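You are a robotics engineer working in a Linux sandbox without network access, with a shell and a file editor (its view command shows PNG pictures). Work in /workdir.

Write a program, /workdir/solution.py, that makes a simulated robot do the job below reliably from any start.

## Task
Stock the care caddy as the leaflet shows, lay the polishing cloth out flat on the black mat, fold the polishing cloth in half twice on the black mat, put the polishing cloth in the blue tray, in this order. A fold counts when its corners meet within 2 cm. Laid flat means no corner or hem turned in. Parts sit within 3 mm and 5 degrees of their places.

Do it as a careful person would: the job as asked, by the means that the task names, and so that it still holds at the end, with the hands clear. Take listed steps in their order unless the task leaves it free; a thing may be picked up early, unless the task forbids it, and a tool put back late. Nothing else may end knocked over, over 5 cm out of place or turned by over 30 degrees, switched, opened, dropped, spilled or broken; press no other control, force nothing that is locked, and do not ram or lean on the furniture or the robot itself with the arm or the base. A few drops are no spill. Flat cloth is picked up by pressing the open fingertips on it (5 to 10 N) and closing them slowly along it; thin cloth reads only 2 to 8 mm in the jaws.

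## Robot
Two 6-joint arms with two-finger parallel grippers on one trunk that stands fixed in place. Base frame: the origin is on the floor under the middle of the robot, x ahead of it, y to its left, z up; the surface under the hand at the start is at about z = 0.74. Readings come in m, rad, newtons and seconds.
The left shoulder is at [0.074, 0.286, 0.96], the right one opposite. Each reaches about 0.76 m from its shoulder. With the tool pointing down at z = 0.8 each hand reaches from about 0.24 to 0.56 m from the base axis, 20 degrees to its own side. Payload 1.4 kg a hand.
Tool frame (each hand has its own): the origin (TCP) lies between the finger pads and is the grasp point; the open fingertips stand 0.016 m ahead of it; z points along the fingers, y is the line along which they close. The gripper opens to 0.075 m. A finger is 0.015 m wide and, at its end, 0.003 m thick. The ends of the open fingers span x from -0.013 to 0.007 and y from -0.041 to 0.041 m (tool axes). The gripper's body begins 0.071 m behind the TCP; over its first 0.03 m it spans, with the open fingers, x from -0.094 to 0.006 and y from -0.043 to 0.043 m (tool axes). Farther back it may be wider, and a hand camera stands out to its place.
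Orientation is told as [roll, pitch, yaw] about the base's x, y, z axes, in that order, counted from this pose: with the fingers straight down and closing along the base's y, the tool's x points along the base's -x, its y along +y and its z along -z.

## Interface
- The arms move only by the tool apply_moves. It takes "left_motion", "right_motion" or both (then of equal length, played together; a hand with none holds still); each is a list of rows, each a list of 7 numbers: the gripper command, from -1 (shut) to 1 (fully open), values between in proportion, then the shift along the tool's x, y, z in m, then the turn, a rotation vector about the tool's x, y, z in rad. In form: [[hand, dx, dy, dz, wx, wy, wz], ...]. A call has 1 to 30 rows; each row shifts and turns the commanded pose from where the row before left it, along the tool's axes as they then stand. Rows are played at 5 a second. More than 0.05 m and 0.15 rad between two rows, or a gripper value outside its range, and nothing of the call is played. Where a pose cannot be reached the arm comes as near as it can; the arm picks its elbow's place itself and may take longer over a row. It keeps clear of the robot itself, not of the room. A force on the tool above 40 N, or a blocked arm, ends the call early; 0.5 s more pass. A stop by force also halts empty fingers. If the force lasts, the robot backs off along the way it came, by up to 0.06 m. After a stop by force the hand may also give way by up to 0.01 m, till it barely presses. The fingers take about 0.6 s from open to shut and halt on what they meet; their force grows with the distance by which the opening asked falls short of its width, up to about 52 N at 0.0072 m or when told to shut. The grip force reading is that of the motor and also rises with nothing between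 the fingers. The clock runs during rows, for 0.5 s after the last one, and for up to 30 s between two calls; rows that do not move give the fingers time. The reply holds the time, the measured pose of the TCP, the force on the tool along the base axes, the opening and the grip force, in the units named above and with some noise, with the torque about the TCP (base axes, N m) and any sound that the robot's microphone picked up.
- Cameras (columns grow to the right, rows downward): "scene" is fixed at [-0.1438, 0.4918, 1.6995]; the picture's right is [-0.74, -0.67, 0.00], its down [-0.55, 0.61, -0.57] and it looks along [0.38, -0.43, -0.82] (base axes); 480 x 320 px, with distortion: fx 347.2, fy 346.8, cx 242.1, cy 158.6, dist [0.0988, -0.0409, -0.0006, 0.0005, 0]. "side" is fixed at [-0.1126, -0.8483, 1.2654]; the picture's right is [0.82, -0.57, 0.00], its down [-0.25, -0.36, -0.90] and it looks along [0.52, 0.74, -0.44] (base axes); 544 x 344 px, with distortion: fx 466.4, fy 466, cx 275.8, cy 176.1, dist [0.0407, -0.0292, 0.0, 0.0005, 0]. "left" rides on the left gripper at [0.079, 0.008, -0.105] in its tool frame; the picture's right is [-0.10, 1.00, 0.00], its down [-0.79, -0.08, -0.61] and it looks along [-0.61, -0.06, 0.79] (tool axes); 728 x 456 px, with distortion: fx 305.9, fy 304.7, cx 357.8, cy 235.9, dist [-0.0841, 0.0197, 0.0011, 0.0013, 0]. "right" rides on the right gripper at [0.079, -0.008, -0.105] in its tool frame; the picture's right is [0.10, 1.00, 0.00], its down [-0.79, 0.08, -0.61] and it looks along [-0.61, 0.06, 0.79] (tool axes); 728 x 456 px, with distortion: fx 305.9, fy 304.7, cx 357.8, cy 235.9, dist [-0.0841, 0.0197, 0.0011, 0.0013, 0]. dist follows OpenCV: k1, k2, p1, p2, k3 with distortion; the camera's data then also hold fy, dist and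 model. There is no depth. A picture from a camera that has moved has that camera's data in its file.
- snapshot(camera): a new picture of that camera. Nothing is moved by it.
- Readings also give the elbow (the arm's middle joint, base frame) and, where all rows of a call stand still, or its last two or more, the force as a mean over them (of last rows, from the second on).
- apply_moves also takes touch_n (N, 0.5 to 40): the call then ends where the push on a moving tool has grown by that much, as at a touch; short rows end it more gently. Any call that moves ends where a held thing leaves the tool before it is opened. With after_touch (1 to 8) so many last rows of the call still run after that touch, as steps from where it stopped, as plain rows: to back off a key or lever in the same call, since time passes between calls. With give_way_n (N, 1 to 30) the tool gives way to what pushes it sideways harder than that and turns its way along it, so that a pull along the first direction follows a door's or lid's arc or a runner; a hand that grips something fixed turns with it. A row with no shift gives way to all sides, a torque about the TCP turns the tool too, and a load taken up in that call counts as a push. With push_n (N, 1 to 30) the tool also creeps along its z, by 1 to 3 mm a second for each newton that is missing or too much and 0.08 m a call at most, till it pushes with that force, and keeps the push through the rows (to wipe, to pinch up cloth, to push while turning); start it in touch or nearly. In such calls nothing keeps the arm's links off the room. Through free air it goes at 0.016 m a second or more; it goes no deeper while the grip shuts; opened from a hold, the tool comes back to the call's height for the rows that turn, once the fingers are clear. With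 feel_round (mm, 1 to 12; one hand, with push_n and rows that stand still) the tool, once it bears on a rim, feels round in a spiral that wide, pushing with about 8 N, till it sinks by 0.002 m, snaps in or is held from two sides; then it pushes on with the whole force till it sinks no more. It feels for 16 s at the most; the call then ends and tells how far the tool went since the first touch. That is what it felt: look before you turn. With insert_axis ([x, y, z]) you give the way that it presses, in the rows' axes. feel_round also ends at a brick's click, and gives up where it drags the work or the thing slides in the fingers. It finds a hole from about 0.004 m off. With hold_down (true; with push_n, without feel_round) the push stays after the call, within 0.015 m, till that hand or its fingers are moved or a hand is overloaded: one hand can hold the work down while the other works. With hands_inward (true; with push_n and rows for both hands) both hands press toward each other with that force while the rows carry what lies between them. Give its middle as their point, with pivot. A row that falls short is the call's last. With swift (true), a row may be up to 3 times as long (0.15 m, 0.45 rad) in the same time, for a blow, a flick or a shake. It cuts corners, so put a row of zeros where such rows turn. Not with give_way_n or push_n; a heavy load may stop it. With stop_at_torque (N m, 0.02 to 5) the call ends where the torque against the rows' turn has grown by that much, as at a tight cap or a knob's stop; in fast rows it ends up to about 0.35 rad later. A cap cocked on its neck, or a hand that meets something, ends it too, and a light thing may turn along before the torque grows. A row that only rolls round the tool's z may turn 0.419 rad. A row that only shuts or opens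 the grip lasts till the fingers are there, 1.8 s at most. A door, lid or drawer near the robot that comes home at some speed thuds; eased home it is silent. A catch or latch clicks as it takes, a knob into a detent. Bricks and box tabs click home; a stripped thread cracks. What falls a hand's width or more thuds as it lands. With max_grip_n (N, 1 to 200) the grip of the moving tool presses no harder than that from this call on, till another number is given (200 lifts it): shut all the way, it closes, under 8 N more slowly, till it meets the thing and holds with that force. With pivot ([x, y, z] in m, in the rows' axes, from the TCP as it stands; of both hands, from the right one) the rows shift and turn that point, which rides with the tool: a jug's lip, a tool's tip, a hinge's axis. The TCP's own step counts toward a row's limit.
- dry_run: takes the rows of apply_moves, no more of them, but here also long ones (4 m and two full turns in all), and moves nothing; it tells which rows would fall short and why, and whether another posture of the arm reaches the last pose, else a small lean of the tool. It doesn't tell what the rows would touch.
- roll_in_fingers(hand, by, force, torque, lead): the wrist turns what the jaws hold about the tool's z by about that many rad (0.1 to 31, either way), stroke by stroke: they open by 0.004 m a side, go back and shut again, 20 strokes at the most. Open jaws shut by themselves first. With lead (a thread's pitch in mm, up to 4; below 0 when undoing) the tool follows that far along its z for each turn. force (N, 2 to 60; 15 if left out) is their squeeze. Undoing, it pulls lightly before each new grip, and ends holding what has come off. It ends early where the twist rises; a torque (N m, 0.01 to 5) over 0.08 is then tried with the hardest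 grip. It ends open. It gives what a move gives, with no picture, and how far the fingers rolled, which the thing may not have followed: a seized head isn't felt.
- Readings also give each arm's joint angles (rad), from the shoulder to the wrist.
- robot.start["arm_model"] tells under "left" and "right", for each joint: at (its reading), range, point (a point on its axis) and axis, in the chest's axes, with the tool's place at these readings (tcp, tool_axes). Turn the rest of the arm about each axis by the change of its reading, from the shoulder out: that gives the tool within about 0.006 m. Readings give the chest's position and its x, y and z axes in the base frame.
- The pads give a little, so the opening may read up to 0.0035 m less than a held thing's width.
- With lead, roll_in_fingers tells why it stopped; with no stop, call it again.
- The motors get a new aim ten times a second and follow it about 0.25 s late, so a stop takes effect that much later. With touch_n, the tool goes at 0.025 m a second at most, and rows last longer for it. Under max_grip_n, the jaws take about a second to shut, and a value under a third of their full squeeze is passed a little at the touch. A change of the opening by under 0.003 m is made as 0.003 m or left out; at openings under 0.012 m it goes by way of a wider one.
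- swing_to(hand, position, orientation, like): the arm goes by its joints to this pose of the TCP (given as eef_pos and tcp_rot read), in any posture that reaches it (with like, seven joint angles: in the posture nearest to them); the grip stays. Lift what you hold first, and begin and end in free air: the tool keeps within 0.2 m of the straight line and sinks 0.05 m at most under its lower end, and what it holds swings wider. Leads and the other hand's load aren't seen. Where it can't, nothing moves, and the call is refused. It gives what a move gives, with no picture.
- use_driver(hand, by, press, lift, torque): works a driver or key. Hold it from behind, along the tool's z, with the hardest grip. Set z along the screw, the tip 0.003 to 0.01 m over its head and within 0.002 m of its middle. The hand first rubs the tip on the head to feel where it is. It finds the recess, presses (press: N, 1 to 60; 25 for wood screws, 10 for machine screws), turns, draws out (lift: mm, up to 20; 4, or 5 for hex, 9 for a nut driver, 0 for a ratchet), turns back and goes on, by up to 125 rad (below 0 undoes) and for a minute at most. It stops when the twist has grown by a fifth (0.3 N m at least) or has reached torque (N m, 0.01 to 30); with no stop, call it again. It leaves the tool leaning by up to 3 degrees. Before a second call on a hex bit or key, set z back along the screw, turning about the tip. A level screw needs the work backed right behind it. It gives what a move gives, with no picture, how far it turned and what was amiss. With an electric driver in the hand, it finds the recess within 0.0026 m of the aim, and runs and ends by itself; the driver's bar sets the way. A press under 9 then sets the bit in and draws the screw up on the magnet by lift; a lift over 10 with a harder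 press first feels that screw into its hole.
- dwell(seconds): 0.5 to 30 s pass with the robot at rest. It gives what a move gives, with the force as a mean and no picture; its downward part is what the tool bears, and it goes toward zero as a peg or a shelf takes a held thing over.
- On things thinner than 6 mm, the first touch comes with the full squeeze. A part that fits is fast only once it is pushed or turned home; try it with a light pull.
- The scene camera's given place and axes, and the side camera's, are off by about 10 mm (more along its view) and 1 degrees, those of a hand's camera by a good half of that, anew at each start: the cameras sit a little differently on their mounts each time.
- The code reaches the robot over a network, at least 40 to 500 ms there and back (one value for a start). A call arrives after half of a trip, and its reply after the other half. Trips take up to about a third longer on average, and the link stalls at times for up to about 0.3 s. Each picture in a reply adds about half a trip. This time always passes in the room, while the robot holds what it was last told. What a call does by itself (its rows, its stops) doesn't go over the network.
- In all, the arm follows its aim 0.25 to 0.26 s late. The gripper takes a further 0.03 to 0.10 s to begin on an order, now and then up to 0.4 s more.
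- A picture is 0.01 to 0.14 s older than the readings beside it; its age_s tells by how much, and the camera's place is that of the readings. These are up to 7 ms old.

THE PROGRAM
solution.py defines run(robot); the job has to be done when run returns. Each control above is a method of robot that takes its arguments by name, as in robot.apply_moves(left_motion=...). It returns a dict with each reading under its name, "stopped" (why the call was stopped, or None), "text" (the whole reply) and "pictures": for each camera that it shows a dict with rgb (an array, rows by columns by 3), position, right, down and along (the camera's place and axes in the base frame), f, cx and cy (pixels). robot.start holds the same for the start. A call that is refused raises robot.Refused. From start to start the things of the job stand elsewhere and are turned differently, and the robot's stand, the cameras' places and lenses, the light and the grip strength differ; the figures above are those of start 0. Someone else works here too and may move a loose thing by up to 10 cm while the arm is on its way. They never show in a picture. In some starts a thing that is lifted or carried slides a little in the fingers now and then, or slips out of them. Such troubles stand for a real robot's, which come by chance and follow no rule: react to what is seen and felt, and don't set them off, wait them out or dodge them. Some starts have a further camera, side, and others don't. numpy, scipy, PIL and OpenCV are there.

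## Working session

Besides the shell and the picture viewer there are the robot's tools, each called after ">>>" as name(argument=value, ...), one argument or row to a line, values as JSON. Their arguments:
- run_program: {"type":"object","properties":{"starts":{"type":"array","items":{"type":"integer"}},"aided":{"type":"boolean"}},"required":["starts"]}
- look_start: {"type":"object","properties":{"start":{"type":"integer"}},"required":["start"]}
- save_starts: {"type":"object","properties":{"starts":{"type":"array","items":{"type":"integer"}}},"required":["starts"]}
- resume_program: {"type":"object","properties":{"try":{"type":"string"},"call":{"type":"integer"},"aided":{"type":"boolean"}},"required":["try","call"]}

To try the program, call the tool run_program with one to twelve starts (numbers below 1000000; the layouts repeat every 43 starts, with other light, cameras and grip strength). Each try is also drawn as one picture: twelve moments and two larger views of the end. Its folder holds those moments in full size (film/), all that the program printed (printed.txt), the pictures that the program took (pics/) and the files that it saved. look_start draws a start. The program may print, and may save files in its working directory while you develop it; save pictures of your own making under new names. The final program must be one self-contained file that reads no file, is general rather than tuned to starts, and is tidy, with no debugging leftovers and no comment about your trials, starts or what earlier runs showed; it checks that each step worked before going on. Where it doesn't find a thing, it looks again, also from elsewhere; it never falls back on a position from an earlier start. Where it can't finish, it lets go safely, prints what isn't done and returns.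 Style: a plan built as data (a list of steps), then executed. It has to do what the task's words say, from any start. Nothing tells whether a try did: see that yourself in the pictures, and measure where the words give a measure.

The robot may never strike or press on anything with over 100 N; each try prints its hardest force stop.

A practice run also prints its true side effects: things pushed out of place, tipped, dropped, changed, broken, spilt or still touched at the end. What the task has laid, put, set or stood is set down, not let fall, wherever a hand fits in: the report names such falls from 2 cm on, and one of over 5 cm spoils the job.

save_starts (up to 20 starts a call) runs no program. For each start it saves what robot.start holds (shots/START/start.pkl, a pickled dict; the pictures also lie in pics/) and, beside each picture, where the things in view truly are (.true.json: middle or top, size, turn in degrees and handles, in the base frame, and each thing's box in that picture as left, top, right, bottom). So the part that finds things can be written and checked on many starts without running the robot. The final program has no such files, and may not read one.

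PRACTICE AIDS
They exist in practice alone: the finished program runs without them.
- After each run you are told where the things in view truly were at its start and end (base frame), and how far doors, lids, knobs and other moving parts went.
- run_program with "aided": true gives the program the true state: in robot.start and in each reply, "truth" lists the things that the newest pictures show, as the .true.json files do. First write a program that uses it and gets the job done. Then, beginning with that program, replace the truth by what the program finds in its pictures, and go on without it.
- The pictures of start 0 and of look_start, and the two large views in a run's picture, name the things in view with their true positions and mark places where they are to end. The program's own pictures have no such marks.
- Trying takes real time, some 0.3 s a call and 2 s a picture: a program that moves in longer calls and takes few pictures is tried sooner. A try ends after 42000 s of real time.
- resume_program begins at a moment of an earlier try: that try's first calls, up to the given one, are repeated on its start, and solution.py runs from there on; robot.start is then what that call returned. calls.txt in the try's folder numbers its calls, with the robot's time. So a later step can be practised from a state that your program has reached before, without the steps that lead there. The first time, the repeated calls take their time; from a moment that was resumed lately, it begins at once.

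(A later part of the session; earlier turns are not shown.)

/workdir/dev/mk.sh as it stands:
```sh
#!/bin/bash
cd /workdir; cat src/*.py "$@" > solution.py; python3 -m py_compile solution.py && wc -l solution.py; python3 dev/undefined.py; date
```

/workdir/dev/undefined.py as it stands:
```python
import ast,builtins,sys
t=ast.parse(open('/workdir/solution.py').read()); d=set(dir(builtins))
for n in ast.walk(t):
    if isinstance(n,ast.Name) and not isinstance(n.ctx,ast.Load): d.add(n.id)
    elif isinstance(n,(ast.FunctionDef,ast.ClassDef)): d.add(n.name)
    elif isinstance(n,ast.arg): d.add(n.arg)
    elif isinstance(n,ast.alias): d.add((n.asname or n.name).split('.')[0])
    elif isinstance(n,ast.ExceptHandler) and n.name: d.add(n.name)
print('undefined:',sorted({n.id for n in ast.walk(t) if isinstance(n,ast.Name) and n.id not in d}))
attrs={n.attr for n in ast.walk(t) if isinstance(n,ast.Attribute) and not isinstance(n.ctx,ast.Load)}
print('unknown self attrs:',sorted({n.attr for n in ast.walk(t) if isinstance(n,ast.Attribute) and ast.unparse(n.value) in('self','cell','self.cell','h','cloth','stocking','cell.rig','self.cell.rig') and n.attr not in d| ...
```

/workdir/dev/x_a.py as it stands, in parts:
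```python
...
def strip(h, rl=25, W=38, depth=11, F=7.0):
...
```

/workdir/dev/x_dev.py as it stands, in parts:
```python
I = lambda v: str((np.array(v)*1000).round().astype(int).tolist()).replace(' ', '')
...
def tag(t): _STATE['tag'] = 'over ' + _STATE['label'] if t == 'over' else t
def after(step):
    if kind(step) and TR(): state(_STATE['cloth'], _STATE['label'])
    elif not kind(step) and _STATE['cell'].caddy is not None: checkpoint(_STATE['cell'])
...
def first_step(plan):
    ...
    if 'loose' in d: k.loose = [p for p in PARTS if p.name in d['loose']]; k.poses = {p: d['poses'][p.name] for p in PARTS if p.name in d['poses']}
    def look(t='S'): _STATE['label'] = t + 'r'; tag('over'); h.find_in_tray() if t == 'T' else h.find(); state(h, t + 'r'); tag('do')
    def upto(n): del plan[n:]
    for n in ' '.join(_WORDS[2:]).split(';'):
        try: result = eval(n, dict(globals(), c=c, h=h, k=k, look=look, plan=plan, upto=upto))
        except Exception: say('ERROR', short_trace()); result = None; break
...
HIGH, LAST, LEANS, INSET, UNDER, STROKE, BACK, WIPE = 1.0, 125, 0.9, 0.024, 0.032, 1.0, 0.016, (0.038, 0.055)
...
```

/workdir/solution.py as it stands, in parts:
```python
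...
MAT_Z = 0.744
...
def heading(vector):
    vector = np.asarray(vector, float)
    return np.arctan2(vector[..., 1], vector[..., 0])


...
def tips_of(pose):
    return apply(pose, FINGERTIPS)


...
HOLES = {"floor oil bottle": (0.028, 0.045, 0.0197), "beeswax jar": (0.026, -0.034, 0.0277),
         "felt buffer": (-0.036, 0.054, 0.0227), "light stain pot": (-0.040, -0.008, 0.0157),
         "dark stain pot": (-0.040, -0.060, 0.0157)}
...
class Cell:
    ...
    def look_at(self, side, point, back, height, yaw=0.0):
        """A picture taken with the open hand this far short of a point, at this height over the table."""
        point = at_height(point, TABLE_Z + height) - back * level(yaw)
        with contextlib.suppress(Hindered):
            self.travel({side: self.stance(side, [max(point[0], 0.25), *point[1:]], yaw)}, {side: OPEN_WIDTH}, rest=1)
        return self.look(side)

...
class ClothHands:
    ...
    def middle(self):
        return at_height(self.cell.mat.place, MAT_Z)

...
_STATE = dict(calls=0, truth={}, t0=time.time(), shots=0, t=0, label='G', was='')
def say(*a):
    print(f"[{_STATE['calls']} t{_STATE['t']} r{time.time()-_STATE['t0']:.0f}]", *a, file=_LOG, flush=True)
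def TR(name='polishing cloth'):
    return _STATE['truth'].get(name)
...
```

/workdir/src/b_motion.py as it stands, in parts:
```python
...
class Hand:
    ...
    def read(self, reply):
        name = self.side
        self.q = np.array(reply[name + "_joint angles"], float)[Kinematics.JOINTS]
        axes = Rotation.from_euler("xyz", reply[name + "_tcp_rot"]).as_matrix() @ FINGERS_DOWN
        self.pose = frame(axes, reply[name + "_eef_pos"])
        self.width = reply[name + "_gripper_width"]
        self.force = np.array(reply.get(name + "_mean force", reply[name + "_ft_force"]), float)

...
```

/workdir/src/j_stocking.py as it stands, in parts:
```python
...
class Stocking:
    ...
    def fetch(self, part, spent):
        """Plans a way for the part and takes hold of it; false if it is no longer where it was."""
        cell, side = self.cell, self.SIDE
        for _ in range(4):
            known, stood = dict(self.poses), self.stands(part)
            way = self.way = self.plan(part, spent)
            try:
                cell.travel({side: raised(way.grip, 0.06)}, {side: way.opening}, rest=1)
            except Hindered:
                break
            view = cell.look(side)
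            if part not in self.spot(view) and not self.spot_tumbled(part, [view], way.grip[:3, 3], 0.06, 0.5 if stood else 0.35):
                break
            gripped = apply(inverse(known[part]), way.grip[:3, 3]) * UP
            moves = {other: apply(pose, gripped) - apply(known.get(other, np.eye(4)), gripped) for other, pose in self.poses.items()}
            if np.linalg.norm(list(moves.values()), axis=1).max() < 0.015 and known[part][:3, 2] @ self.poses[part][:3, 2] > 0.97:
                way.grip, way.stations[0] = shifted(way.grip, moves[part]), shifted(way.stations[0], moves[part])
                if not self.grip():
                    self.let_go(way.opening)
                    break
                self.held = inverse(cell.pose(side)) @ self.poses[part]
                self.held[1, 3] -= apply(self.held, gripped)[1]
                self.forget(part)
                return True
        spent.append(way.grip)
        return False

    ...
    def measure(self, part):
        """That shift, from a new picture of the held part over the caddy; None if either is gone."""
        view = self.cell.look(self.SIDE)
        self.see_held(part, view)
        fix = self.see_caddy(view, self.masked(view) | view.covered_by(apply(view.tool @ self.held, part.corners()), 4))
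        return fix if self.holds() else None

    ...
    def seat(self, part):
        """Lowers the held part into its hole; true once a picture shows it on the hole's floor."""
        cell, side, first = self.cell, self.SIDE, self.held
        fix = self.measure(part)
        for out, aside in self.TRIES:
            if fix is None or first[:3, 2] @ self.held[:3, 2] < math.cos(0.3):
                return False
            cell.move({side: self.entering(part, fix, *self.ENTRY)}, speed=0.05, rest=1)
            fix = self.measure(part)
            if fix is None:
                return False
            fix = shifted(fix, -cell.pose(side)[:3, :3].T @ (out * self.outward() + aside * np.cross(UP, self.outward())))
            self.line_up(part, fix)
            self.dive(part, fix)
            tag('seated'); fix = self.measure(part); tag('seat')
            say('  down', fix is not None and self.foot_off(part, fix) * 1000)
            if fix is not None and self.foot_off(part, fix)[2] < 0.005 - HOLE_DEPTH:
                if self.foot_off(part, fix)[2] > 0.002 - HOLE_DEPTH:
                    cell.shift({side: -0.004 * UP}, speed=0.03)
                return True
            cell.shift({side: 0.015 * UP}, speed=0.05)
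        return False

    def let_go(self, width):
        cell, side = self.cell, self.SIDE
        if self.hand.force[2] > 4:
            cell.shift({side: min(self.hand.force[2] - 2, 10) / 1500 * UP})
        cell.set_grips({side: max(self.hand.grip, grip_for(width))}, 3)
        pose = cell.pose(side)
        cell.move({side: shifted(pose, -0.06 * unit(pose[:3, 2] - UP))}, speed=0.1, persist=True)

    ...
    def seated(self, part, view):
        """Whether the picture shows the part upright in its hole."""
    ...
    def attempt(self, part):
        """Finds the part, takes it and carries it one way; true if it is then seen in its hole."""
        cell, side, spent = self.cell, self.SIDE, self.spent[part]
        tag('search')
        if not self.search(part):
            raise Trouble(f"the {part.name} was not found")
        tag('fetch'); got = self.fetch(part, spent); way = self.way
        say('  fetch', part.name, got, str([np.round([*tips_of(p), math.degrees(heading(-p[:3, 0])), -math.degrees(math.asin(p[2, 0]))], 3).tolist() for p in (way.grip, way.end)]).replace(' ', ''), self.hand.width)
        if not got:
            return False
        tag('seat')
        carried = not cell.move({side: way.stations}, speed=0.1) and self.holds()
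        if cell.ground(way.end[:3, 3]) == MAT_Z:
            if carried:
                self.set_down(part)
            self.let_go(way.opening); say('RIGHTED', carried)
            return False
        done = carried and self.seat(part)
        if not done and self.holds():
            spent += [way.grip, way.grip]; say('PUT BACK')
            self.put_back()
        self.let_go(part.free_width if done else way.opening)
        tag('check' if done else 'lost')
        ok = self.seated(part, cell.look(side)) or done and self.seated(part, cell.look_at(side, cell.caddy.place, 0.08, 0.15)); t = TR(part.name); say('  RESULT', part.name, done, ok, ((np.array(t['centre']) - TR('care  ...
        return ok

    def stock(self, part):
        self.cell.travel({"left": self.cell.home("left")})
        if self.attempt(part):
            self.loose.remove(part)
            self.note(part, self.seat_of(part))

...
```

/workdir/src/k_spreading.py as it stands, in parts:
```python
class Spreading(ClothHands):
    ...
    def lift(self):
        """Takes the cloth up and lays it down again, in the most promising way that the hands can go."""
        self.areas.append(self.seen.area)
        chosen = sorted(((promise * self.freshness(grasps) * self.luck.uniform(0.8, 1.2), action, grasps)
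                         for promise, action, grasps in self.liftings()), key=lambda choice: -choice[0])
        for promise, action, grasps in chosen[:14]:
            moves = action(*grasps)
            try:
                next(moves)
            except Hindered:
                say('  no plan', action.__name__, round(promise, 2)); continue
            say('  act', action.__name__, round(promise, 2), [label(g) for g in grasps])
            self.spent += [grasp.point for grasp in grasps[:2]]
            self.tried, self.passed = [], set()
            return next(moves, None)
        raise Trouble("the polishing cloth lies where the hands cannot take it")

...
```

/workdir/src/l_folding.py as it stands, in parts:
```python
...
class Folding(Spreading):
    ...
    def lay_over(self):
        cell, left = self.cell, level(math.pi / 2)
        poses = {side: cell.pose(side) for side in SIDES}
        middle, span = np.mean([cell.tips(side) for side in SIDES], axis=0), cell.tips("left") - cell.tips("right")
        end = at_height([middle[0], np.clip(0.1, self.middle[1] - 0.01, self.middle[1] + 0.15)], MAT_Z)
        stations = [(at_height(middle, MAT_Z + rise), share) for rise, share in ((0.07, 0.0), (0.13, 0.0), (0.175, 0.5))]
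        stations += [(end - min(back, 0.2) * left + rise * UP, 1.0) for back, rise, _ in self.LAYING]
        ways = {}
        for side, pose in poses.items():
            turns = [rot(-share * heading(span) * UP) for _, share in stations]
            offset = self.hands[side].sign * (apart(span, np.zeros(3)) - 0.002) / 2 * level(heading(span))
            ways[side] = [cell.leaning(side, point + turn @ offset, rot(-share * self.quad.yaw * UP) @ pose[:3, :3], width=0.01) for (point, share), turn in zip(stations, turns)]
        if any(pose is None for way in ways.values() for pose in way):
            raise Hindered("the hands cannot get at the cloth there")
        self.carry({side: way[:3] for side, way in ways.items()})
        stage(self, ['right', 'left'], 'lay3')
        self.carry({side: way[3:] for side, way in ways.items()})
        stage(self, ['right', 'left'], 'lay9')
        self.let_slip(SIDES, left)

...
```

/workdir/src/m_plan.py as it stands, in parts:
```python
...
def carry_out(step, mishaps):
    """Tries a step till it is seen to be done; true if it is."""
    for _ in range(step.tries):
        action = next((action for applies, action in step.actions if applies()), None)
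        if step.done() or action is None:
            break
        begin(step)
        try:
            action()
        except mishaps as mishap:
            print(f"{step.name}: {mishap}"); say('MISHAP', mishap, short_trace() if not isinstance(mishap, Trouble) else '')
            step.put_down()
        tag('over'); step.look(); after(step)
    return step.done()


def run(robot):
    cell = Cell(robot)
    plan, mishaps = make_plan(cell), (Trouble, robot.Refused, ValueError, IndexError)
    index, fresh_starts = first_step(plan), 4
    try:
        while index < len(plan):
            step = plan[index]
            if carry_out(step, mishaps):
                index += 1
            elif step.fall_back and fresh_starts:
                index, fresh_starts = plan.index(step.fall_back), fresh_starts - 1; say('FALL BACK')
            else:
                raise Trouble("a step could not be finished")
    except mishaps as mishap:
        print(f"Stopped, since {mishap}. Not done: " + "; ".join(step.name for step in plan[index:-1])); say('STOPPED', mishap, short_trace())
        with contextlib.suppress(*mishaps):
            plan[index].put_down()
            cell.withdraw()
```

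```bash
cd /workdir && python3 - <<'E'
def sub(f,a,b,n=1):
    s=open(f).read(); assert s.count(a)>=1,(f,a); open(f,'w').write(s.replace(a,b) if n==0 else s.replace(a,b,n))
J='src/j_stocking.py'
sub(J,"            tag('seated'); fix = self.measure(part); tag('seat')\n","            tag('seated')\n            fix = self.measure(part)\n            tag('seat')\n")
s=open(J).read()
a=s.index("        tag('fetch'); got"); b=s.index("        tag('seat')\n        carried")
s=s[:a]+'''        tag('fetch')
        if not self.fetch(part, spent):
            say('  fetch', part.name, False)
            return False
        way = self.way
        say('  fetch', part.name, True, str([np.round([*tips_of(p), math.degrees(heading(-p[:3, 0])), -math.degrees(math.asin(p[2, 0]))], 3).tolist() for p in (way.grip, way.end)]).replace(' ', ''), self.hand.width)
'''+s[b:]
a=s.index("        ok = self.seated(part"); b=s.index("    def stock(self")
s=s[:a]+'''        done = self.seated(part, cell.look(side)) or done and self.seated(part, cell.look_at(side, cell.caddy.place, 0.08, 0.15))
        say('  RESULT', part.name, done, *part_truth(part))
        return done

'''+s[b:]
open(J,'w').write(s)
sub(J,"            self.let_go(way.opening); say('RIGHTED', carried)\n","            self.let_go(way.opening)\n            say('RIGHTED', carried)\n")
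sub(J,"            spent += [way.grip, way.grip]; say('PUT BACK')\n","            spent += [way.grip, way.grip]\n            say('PUT BACK')\n")
K='src/k_spreading.py'
sub(K,"                say('  no plan', action.__name__, round(promise, 2)); continue\n","                say('  no plan', action.__name__, round(promise, 2))\n                continue\n")
M='src/m_plan.py'
sub(M,'''{mishap}"); say('MISHAP\'''','''{mishap}")\n            say('MISHAP\'''')
sub(M,"        tag('over'); step.look(); after(step)\n","        tag('over')\n        step.look()\n        after(step)\n")
sub(M,"fresh_starts - 1; say('FALL BACK')","fresh_starts - 1\n                say('FALL BACK')")
sub(M,'''plan[index:-1])); say('STOPPED\'''','''plan[index:-1]))\n        say('STOPPED\'''')
sub(M,"first_step(plan), 4","first_step(plan), 8")
L='src/l_folding.py'
sub(L,"self.middle[1] + 0.15)], MAT_Z)","self.middle[1] + 0.125)], MAT_Z)")
open('dev/x_dev.py','a').write('''def part_truth(part):
    t = TR(part.name)
    return [I((np.array(t['centre']) - TR('care caddy')['centre'])[:2] - HOLES[part.name][:2]), t['foot_top_z'], t['tilt']] if t else []
''')
open('dev/strip.py','w').write('''import re,glob,sys
text=''.join(open(f).read() for f in sorted(glob.glob('/workdir/src/*.py')))
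text=re.sub(r"(?m)^ *(say|tag|stage|pressed|begin|after|checkpoint)\\(.*\\n","",text).replace("first_step(plan)","0")
open(sys.argv[1] if len(sys.argv)>1 else '/workdir/solution.py','w').write(text)
''')
open('dev/x_late.py','w').write('''WATCH = ['far', 'again', 'lay3']
LIMIT = 6000
class Late(BaseException): pass
_begin = begin
def begin(step):
    if time.time() - _STATE['t0'] > LIMIT: say('LATE'); raise Late()
    _begin(step)
_run2 = _run
def _run(robot):
    try: _run2(robot)
    except Late: pass
''')
E
python3 dev/strip.py && python3 dev/undefined.py && wc solution.py; cat dev/cs.sh dev/fs.sh; cat src/b_motion.py src/e_room.py
```

```text
undefined: []
unknown self attrs: []
  2777  17834 150748 solution.py
#!/bin/bash
for d in /workdir/runs/$1_start*; do echo "== ${d##*_} $(tail -1 $d/log.txt | cut -d']' -f1) downs=$(grep -c ' down ' $d/log.txt)"; grep -E "RESULT|note|TROUBLE|NOT FOUND|PUT BACK|Error|File|LYING|RIGHT" $d/log.txt | grep -vE "RESULT.*True True \[[ -]*[012]\. +-?[012]\.\] \[0.752, [0-9.]*\] [012]$" | grep -v dry_run | cut -c1-${N:-200} | head -${H:-12}; done; date
#!/bin/bash
# dev/fs.sh RUN [starts]: the folding lines
r=$1; shift; cd /workdir/runs
for d in $( [ $# -gt 0 ] && for s in "$@"; do echo ${r}_start$s; done || ls -d ${r}_start*); do echo "== $d flat rounds $(grep -c 'STATE S' $d/log.txt)"; grep -E "${G:-STATE [FGT]|ST |MISHAP|CRASH|quartered|in tray|FAILED|note}" $d/log.txt | sed -E 's/ t[0-9.]+ r[0-9]+\]/]/; s/STATE //; s/ sides \[[^]]*\]//; s/ F \[.*//; s/ area 0\./ a/; s/ +/ /g; s/\{.*stopped.: .//; s/; the commanded.*//' | cut -c1-${N:-170}; done


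class Trouble(Exception):
    """A step that cannot be finished."""


class Hindered(Trouble):
    """A move that the arms could not make."""


class Hand:
    """What one hand was last told, and what it last read."""

    FRICTION = np.array([0.0035, 0.010, 0.011, 0.007, 0.005, 0.006])

    def __init__(self, start, side):
        self.side = side
        self.sign = 1.0 if side == "left" else -1.0
        self.arm = Kinematics(start, side)
        self.read(start)
        self.goal = self.arm.first.copy()
        self.aim = self.arm.first.copy()
        self.lead = np.zeros(6)
        self.grip = 1.0

    def read(self, reply):
        name = self.side
        self.q = np.array(reply[name + "_joint angles"], float)[Kinematics.JOINTS]
        axes = Rotation.from_euler("xyz", reply[name + "_tcp_rot"]).as_matrix() @ FINGERS_DOWN
        self.pose = frame(axes, reply[name + "_eef_pos"])
        self.width = reply[name + "_gripper_width"]
        self.force = np.array(reply.get(name + "_mean force", reply[name + "_ft_force"]), float)

    def allow_for(self, error):
        """Takes it that the hand stands this far off its goal, so that the next move makes up for it."""
        self.goal, self.aim = shifted(self.goal, error), shifted(self.aim, error)

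    def commands(self, path):
        """For each (pose, grip): the pose to command, led by as much as the joints trail, and that lead."""
        q, lead, result = self.arm.solve(self.goal), self.lead, []
        for pose, _ in path:
            new = self.arm.solve(pose)
            lead = np.clip(lead + 12 * (new - q), -self.FRICTION, self.FRICTION)
            q = new
            result.append((self.arm.forward(q + lead) @ inverse(self.arm.forward(q)) @ pose, lead))
        return result


def grip_for(width):
    return float(np.clip(2 * width / OPEN_WIDTH - 1, -1, 1))


def gap(a, b):
    """Distance and angle between two poses."""
    return np.linalg.norm(a[:3, 3] - b[:3, 3]), np.linalg.norm(rotvec(a[:3, :3].T @ b[:3, :3]))


class Rig:
    """Turns poses in the robot's readings into rows, and keeps track of the commanded poses."""

    def __init__(self, robot):
        self.robot = robot
        self.hands = {side: Hand(robot.start, side) for side in SIDES}
        self.reply = robot.start
        self.rows_played = self.legs_left = 0

    def take(self, reply):
        self.reply = reply
        for hand in self.hands.values():
            hand.read(reply)
        return reply

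    def play(self, paths, **options):
        """Plays lists of (pose, grip), one row each. Returns why it stopped early, or None."""
        count = max(len(path) for path in paths.values())
        for first in range(0, count, 30):
            motions, parts = {}, {}
            for side, path in paths.items():
                hand = self.hands[side]
                part = [(hand.arm.nearest(pose), grip) for pose, grip in (path + path[-1:] * count)[first:min(first + 30, count)]]
                parts[side] = [(*row, *command) for row, command in zip(part, hand.commands(part))]
                rows, last = [], hand.aim
                for _, grip, aim, _ in parts[side]:
                    step = inverse(last) @ aim
                    six = np.r_[step[:3, 3], rotvec(step[:3, :3])]
                    six /= max(1.0, np.linalg.norm(six[:3]) / 0.049, np.linalg.norm(six[3:]) / 0.148)
                    rows.append([float(v) for v in (grip, *six)])
                    last = last @ nudge(six)
                parts[side][-1] = (*parts[side][-1][:2], last, parts[side][-1][3])
                motions[side + "_motion"] = rows
            reply = self.take(self.robot.apply_moves(**motions, **options))
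            why = reply["stopped"] or " ".join(reply[key] for key in reply if "out of reach" in key)
            row = re.search(r"row (\d+)", why)
            played = int(row[1]) - 1 if row else min(29, count - first - 1)
            astray = [self.follow(self.hands[side], part[min(played, len(part) - 1)], options) for side, part in parts.items()]
            if why or any(astray):
                self.rows_played = first + played
                return why or "a hand fell short of its path"
        return None

    def follow(self, hand, row, options):
        """Works out where a call that ended in this row left the commanded pose; true if the hand is far off it."""
        hand.goal, hand.grip, hand.aim, hand.lead = row
        distance, angle = gap(hand.goal, hand.pose)
        astray = angle > 0.1 or (distance > 0.03 + max(hand.force[2], 0.0) / 500 and "push_n" not in options)
        if astray or self.reply["stopped"] or any(key.startswith(hand.side) and "out of reach" in key for key in self.reply):
            hand.goal, hand.aim, hand.lead = hand.pose.copy(), hand.pose.copy(), np.zeros(6)
        elif "push_n" in options:
            along = hand.goal[:3, 2]
            off = along * (along @ (hand.pose[:3, 3] - hand.goal[:3, 3]))
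            hand.goal, hand.aim = shifted(hand.goal, off), shifted(hand.aim, off + 0.002 * along)
        return astray

    def route(self, goals, grips=None, speed=0.2, by_joints=False):
        """Rows that take the hands together through their lists of poses, and the leg that each row is on."""
        paths, legs = {side: [] for side in goals}, []
        last = {side: self.hands[side].goal for side in goals}
        for leg in range(max(len(goal) for goal in goals.values())):
            ends = {side: goal[min(leg, len(goal) - 1)] for side, goal in goals.items()}
            curves = {side: self.curve(self.hands[side], last[side], end, by_joints) for side, end in ends.items()}
            rows = 1
            for curve in curves.values():
                poses = [curve(s) for s in np.linspace(0, 1, 7)]
                distance, angle = 6 * np.max([gap(a, b) for a, b in zip(poses, poses[1:])], axis=0)
                rows = max(rows, math.ceil(distance / min(0.035, speed / 5) - 1e-6), math.ceil(angle / 0.11))
            for side, curve in curves.items():
                grip = (grips or {}).get(side, self.hands[side].grip)
                paths[side] += [(curve((i + 1) / rows), grip) for i in range(rows)]
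            legs += [leg] * rows
            last = ends
        return paths, legs

    @staticmethod
    def curve(hand, a, b, by_joints):
        """The way from pose a to b: straight where the arm can do that, else by its joints."""
        qa, qb = hand.arm.solve(a), hand.arm.solve(b)
        if by_joints or not hand.arm.allows(hand.arm.solve(blend(a, b, 0.5))):
            return lambda s: hand.arm.forward(qa + s * (qb - qa))
        return lambda s: blend(a, b, s)

    def go(self, goals, grips=None, speed=0.2, rest=0, by_joints=False, persist=False, **options):
        """Moves through the poses; with persist, on to the end even if something slips from a hand."""
        goals = {side: goal if isinstance(goal, list) else [goal] for side, goal in goals.items()}
        paths, legs = self.route(goals, grips, speed, by_joints)
        stopped = self.play({side: path + path[-1:] * rest for side, path in paths.items()}, **options)
        leg = legs[min(self.rows_played, len(legs) - 1)]
        self.legs_left = legs[-1] - leg if stopped else 0
        if persist and stopped and "left the tool" in stopped:
            return self.go({side: goal[min(leg, len(goal) - 1):] for side, goal in goals.items()},
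                           grips, speed, rest, by_joints, persist, **options)
        if not stopped and not options:
            for side in goals:
                hand = self.hands[side]
                if hand.pose[2, 3] > MAT_Z + 0.1:
                    turn = rot(0.2 * rotvec(hand.pose[:3, :3] @ hand.goal[:3, :3].T))
                    hand.aim = frame(turn @ hand.aim[:3, :3], hand.aim[:3, 3] + 0.3 * (hand.pose[:3, 3] - hand.goal[:3, 3]))
        return stopped

    def trim(self, sides, within=0.0015, tries=3):
        """Works the hands onto their goals against the joints' friction."""
        for _ in range(tries):
            paths = {}
            for side in sides:
                hand = self.hands[side]
                error = hand.pose[:3, 3] - hand.goal[:3, 3]
                if np.linalg.norm(error) > within and hand.force[2] < 5:
                    paths[side] = [(hand.goal, hand.grip)]
                    hand.allow_for(error)
            if not paths or self.play(paths):
                return

    def foresee(self, paths):
        """Whether the robot finds every (pose, grip) of these lists in reach, once it has got to the first."""
        motions, count = {}, max(len(path) for path in paths.values())
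        for side, path in paths.items():
            path = (path + path[-1:] * count)[:count]
            steps = [inverse(a) @ b for a, (b, _) in zip([self.hands[side].aim] + [pose for pose, _ in path], path)]
            motions[side + "_motion"] = [[float(v) for v in (grip, *step[:3, 3], *rotvec(step[:3, :3]))]
                                         for step, (_, grip) in zip(steps, path)]
        try:
            text = self.robot.dry_run(**motions)["text"]
        except self.robot.Refused:
            return False
        return all(rows.strip() == "1" for rows in re.findall(r"fall short: row ([\d, ]+)", text))

    def picture(self, camera):
        return self.robot.snapshot(camera=camera)["pictures"][camera]


# Balls (x, y, z, radius; tool axes) that cover a finger from its inner face outward, and the rest of the hand.
FINGER_BALLS = np.array([[x, y, z, radius] for xs, y, z, radius in [
    ((0.004, -0.002), 0.0, 0.013, 0.003), ((0.003, -0.005, -0.012), 0.001, 0.0, 0.004),
    ((0.002, -0.010, -0.022), 0.003, -0.013, 0.005), ((-0.001, -0.017, -0.033), 0.008, -0.03, 0.008),
    ((-0.004, -0.026, -0.046), 0.012, -0.052, 0.012)] for x in xs])
HAND_BALLS = np.array([[x, y, -0.083, 0.021] for x in (-0.012, -0.044, -0.076) for y in (-0.03, 0.0, 0.03)] + [
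    [-0.044, 0.0, -0.11, 0.042], [-0.044, 0.0, -0.166, 0.045], [-0.044, 0.0, -0.216, 0.05],
    [0.03, 0.0, -0.135, 0.022], [0.085, 0.0, -0.115, 0.026]])
FINGER_BALL_COUNT = 2 * len(FINGER_BALLS)
ARMS_MARGIN = 0.025
TRUNK_X, TRUNK_Z = 0.163, 0.86


def arm_balls(arm, q, width):
    """Middles and radii of balls that cover a hand and its forearm, at one set of joint angles or several."""
    fingers = [FINGER_BALLS * [1, sign, 1, 1] + [0, sign * width / 2, 0, 0] for sign in (-1, 1)]
    balls = np.vstack(fingers + [HAND_BALLS])
    tool, points, _ = arm.chain(q)
    elbow, wrist = points[..., 2:3, :], points[..., 3:4, :]
    forearm = elbow + np.linspace(0, 1, 5)[:, None] * (wrist - elbow)
    return np.concatenate([apply(tool, balls[:, :3]), forearm], -2), np.r_[balls[:, 3], 0.06, 0.042, 0.042, 0.042, 0.04]


def between(first, second):
    """The least room between the balls of two arms, for each of their postures."""
    distances = np.linalg.norm(first[0][..., :, None, :] - second[0][..., None, :, :], axis=-1)
    return np.min(distances - first[1][:, None] - second[1], axis=(-2, -1)) - ARMS_MARGIN


def beyond(offsets):
    """Distance from a solid, given how far a point lies outside each of its faces."""
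    return np.linalg.norm(np.maximum(offsets, 0), axis=-1) + np.minimum(offsets.max(axis=-1), 0)


class Block:
    def __init__(self, pose, half):
        self.pose, self.half = pose, np.array(half, float)

    def distance(self, points):
        return beyond(np.abs(apply(inverse(self.pose), points)) - self.half)

    def corners(self):
        return apply(self.pose, self.half * [[x, y, z] for x in (-1, 1) for y in (-1, 1) for z in (-1, 1)])


class Rim(Block):
    """The four walls of a tray."""

    def distance(self, points):
        inner = np.abs(apply(inverse(self.pose), points))[..., :2] - self.half[:2] + 0.008
        return np.maximum(super().distance(points), -inner.max(axis=-1))


class Post:
    """A cylinder that stands on this pose."""

    def __init__(self, pose, radius, height):
        self.pose, self.radius, self.height = pose, radius, height

    def distance(self, points):
        x, y, z = np.moveaxis(apply(inverse(self.pose), points), -1, 0)
        return beyond(np.stack([np.hypot(x, y) - self.radius, np.abs(z - self.height / 2) - self.height / 2], -1))

    def corners(self):
        return apply(self.pose, np.vstack([z * UP + self.radius * circle(10) for z in (0.0, self.height)]))


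class Room:
    """What the arms must keep clear of; slack is how far they may come into the margin round the robot's own body."""

    BODY = {"robot": Block(standing([TRUNK_X - 0.2, 0.0, TRUNK_Z - 0.2]), (0.208, 0.43, 0.208)),
            "left shoulder": Post(standing([0.06, 0.3, 0.72]), 0.06, 0.3), "right shoulder": Post(standing([0.06, -0.3, 0.72]), 0.06, 0.3)}

    def __init__(self):
        self.things, self.slack = dict(self.BODY), 0.0

    def distance(self, points, skip=()):
        return np.min([thing.distance(points) + self.slack * (name in self.BODY)
                       for name, thing in self.things.items() if name not in skip], axis=0)

    def clearance(self, balls, skip=()):
        middles, radii = balls
        height = middles[..., 2] - MAT_Z
        height[..., :FINGER_BALL_COUNT] += 0.025
        return np.min(np.minimum(height, self.distance(middles, skip)) - radii, axis=-1)
```

```bash
cd /workdir && dev/mk.sh dev/hooks.py dev/x_dev.py dev/x_late.py && cp -r src bak_src_164
```

```text
2980 solution.py
undefined: []
unknown self attrs: ['__dict__', 'mem']
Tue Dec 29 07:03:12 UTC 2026
```

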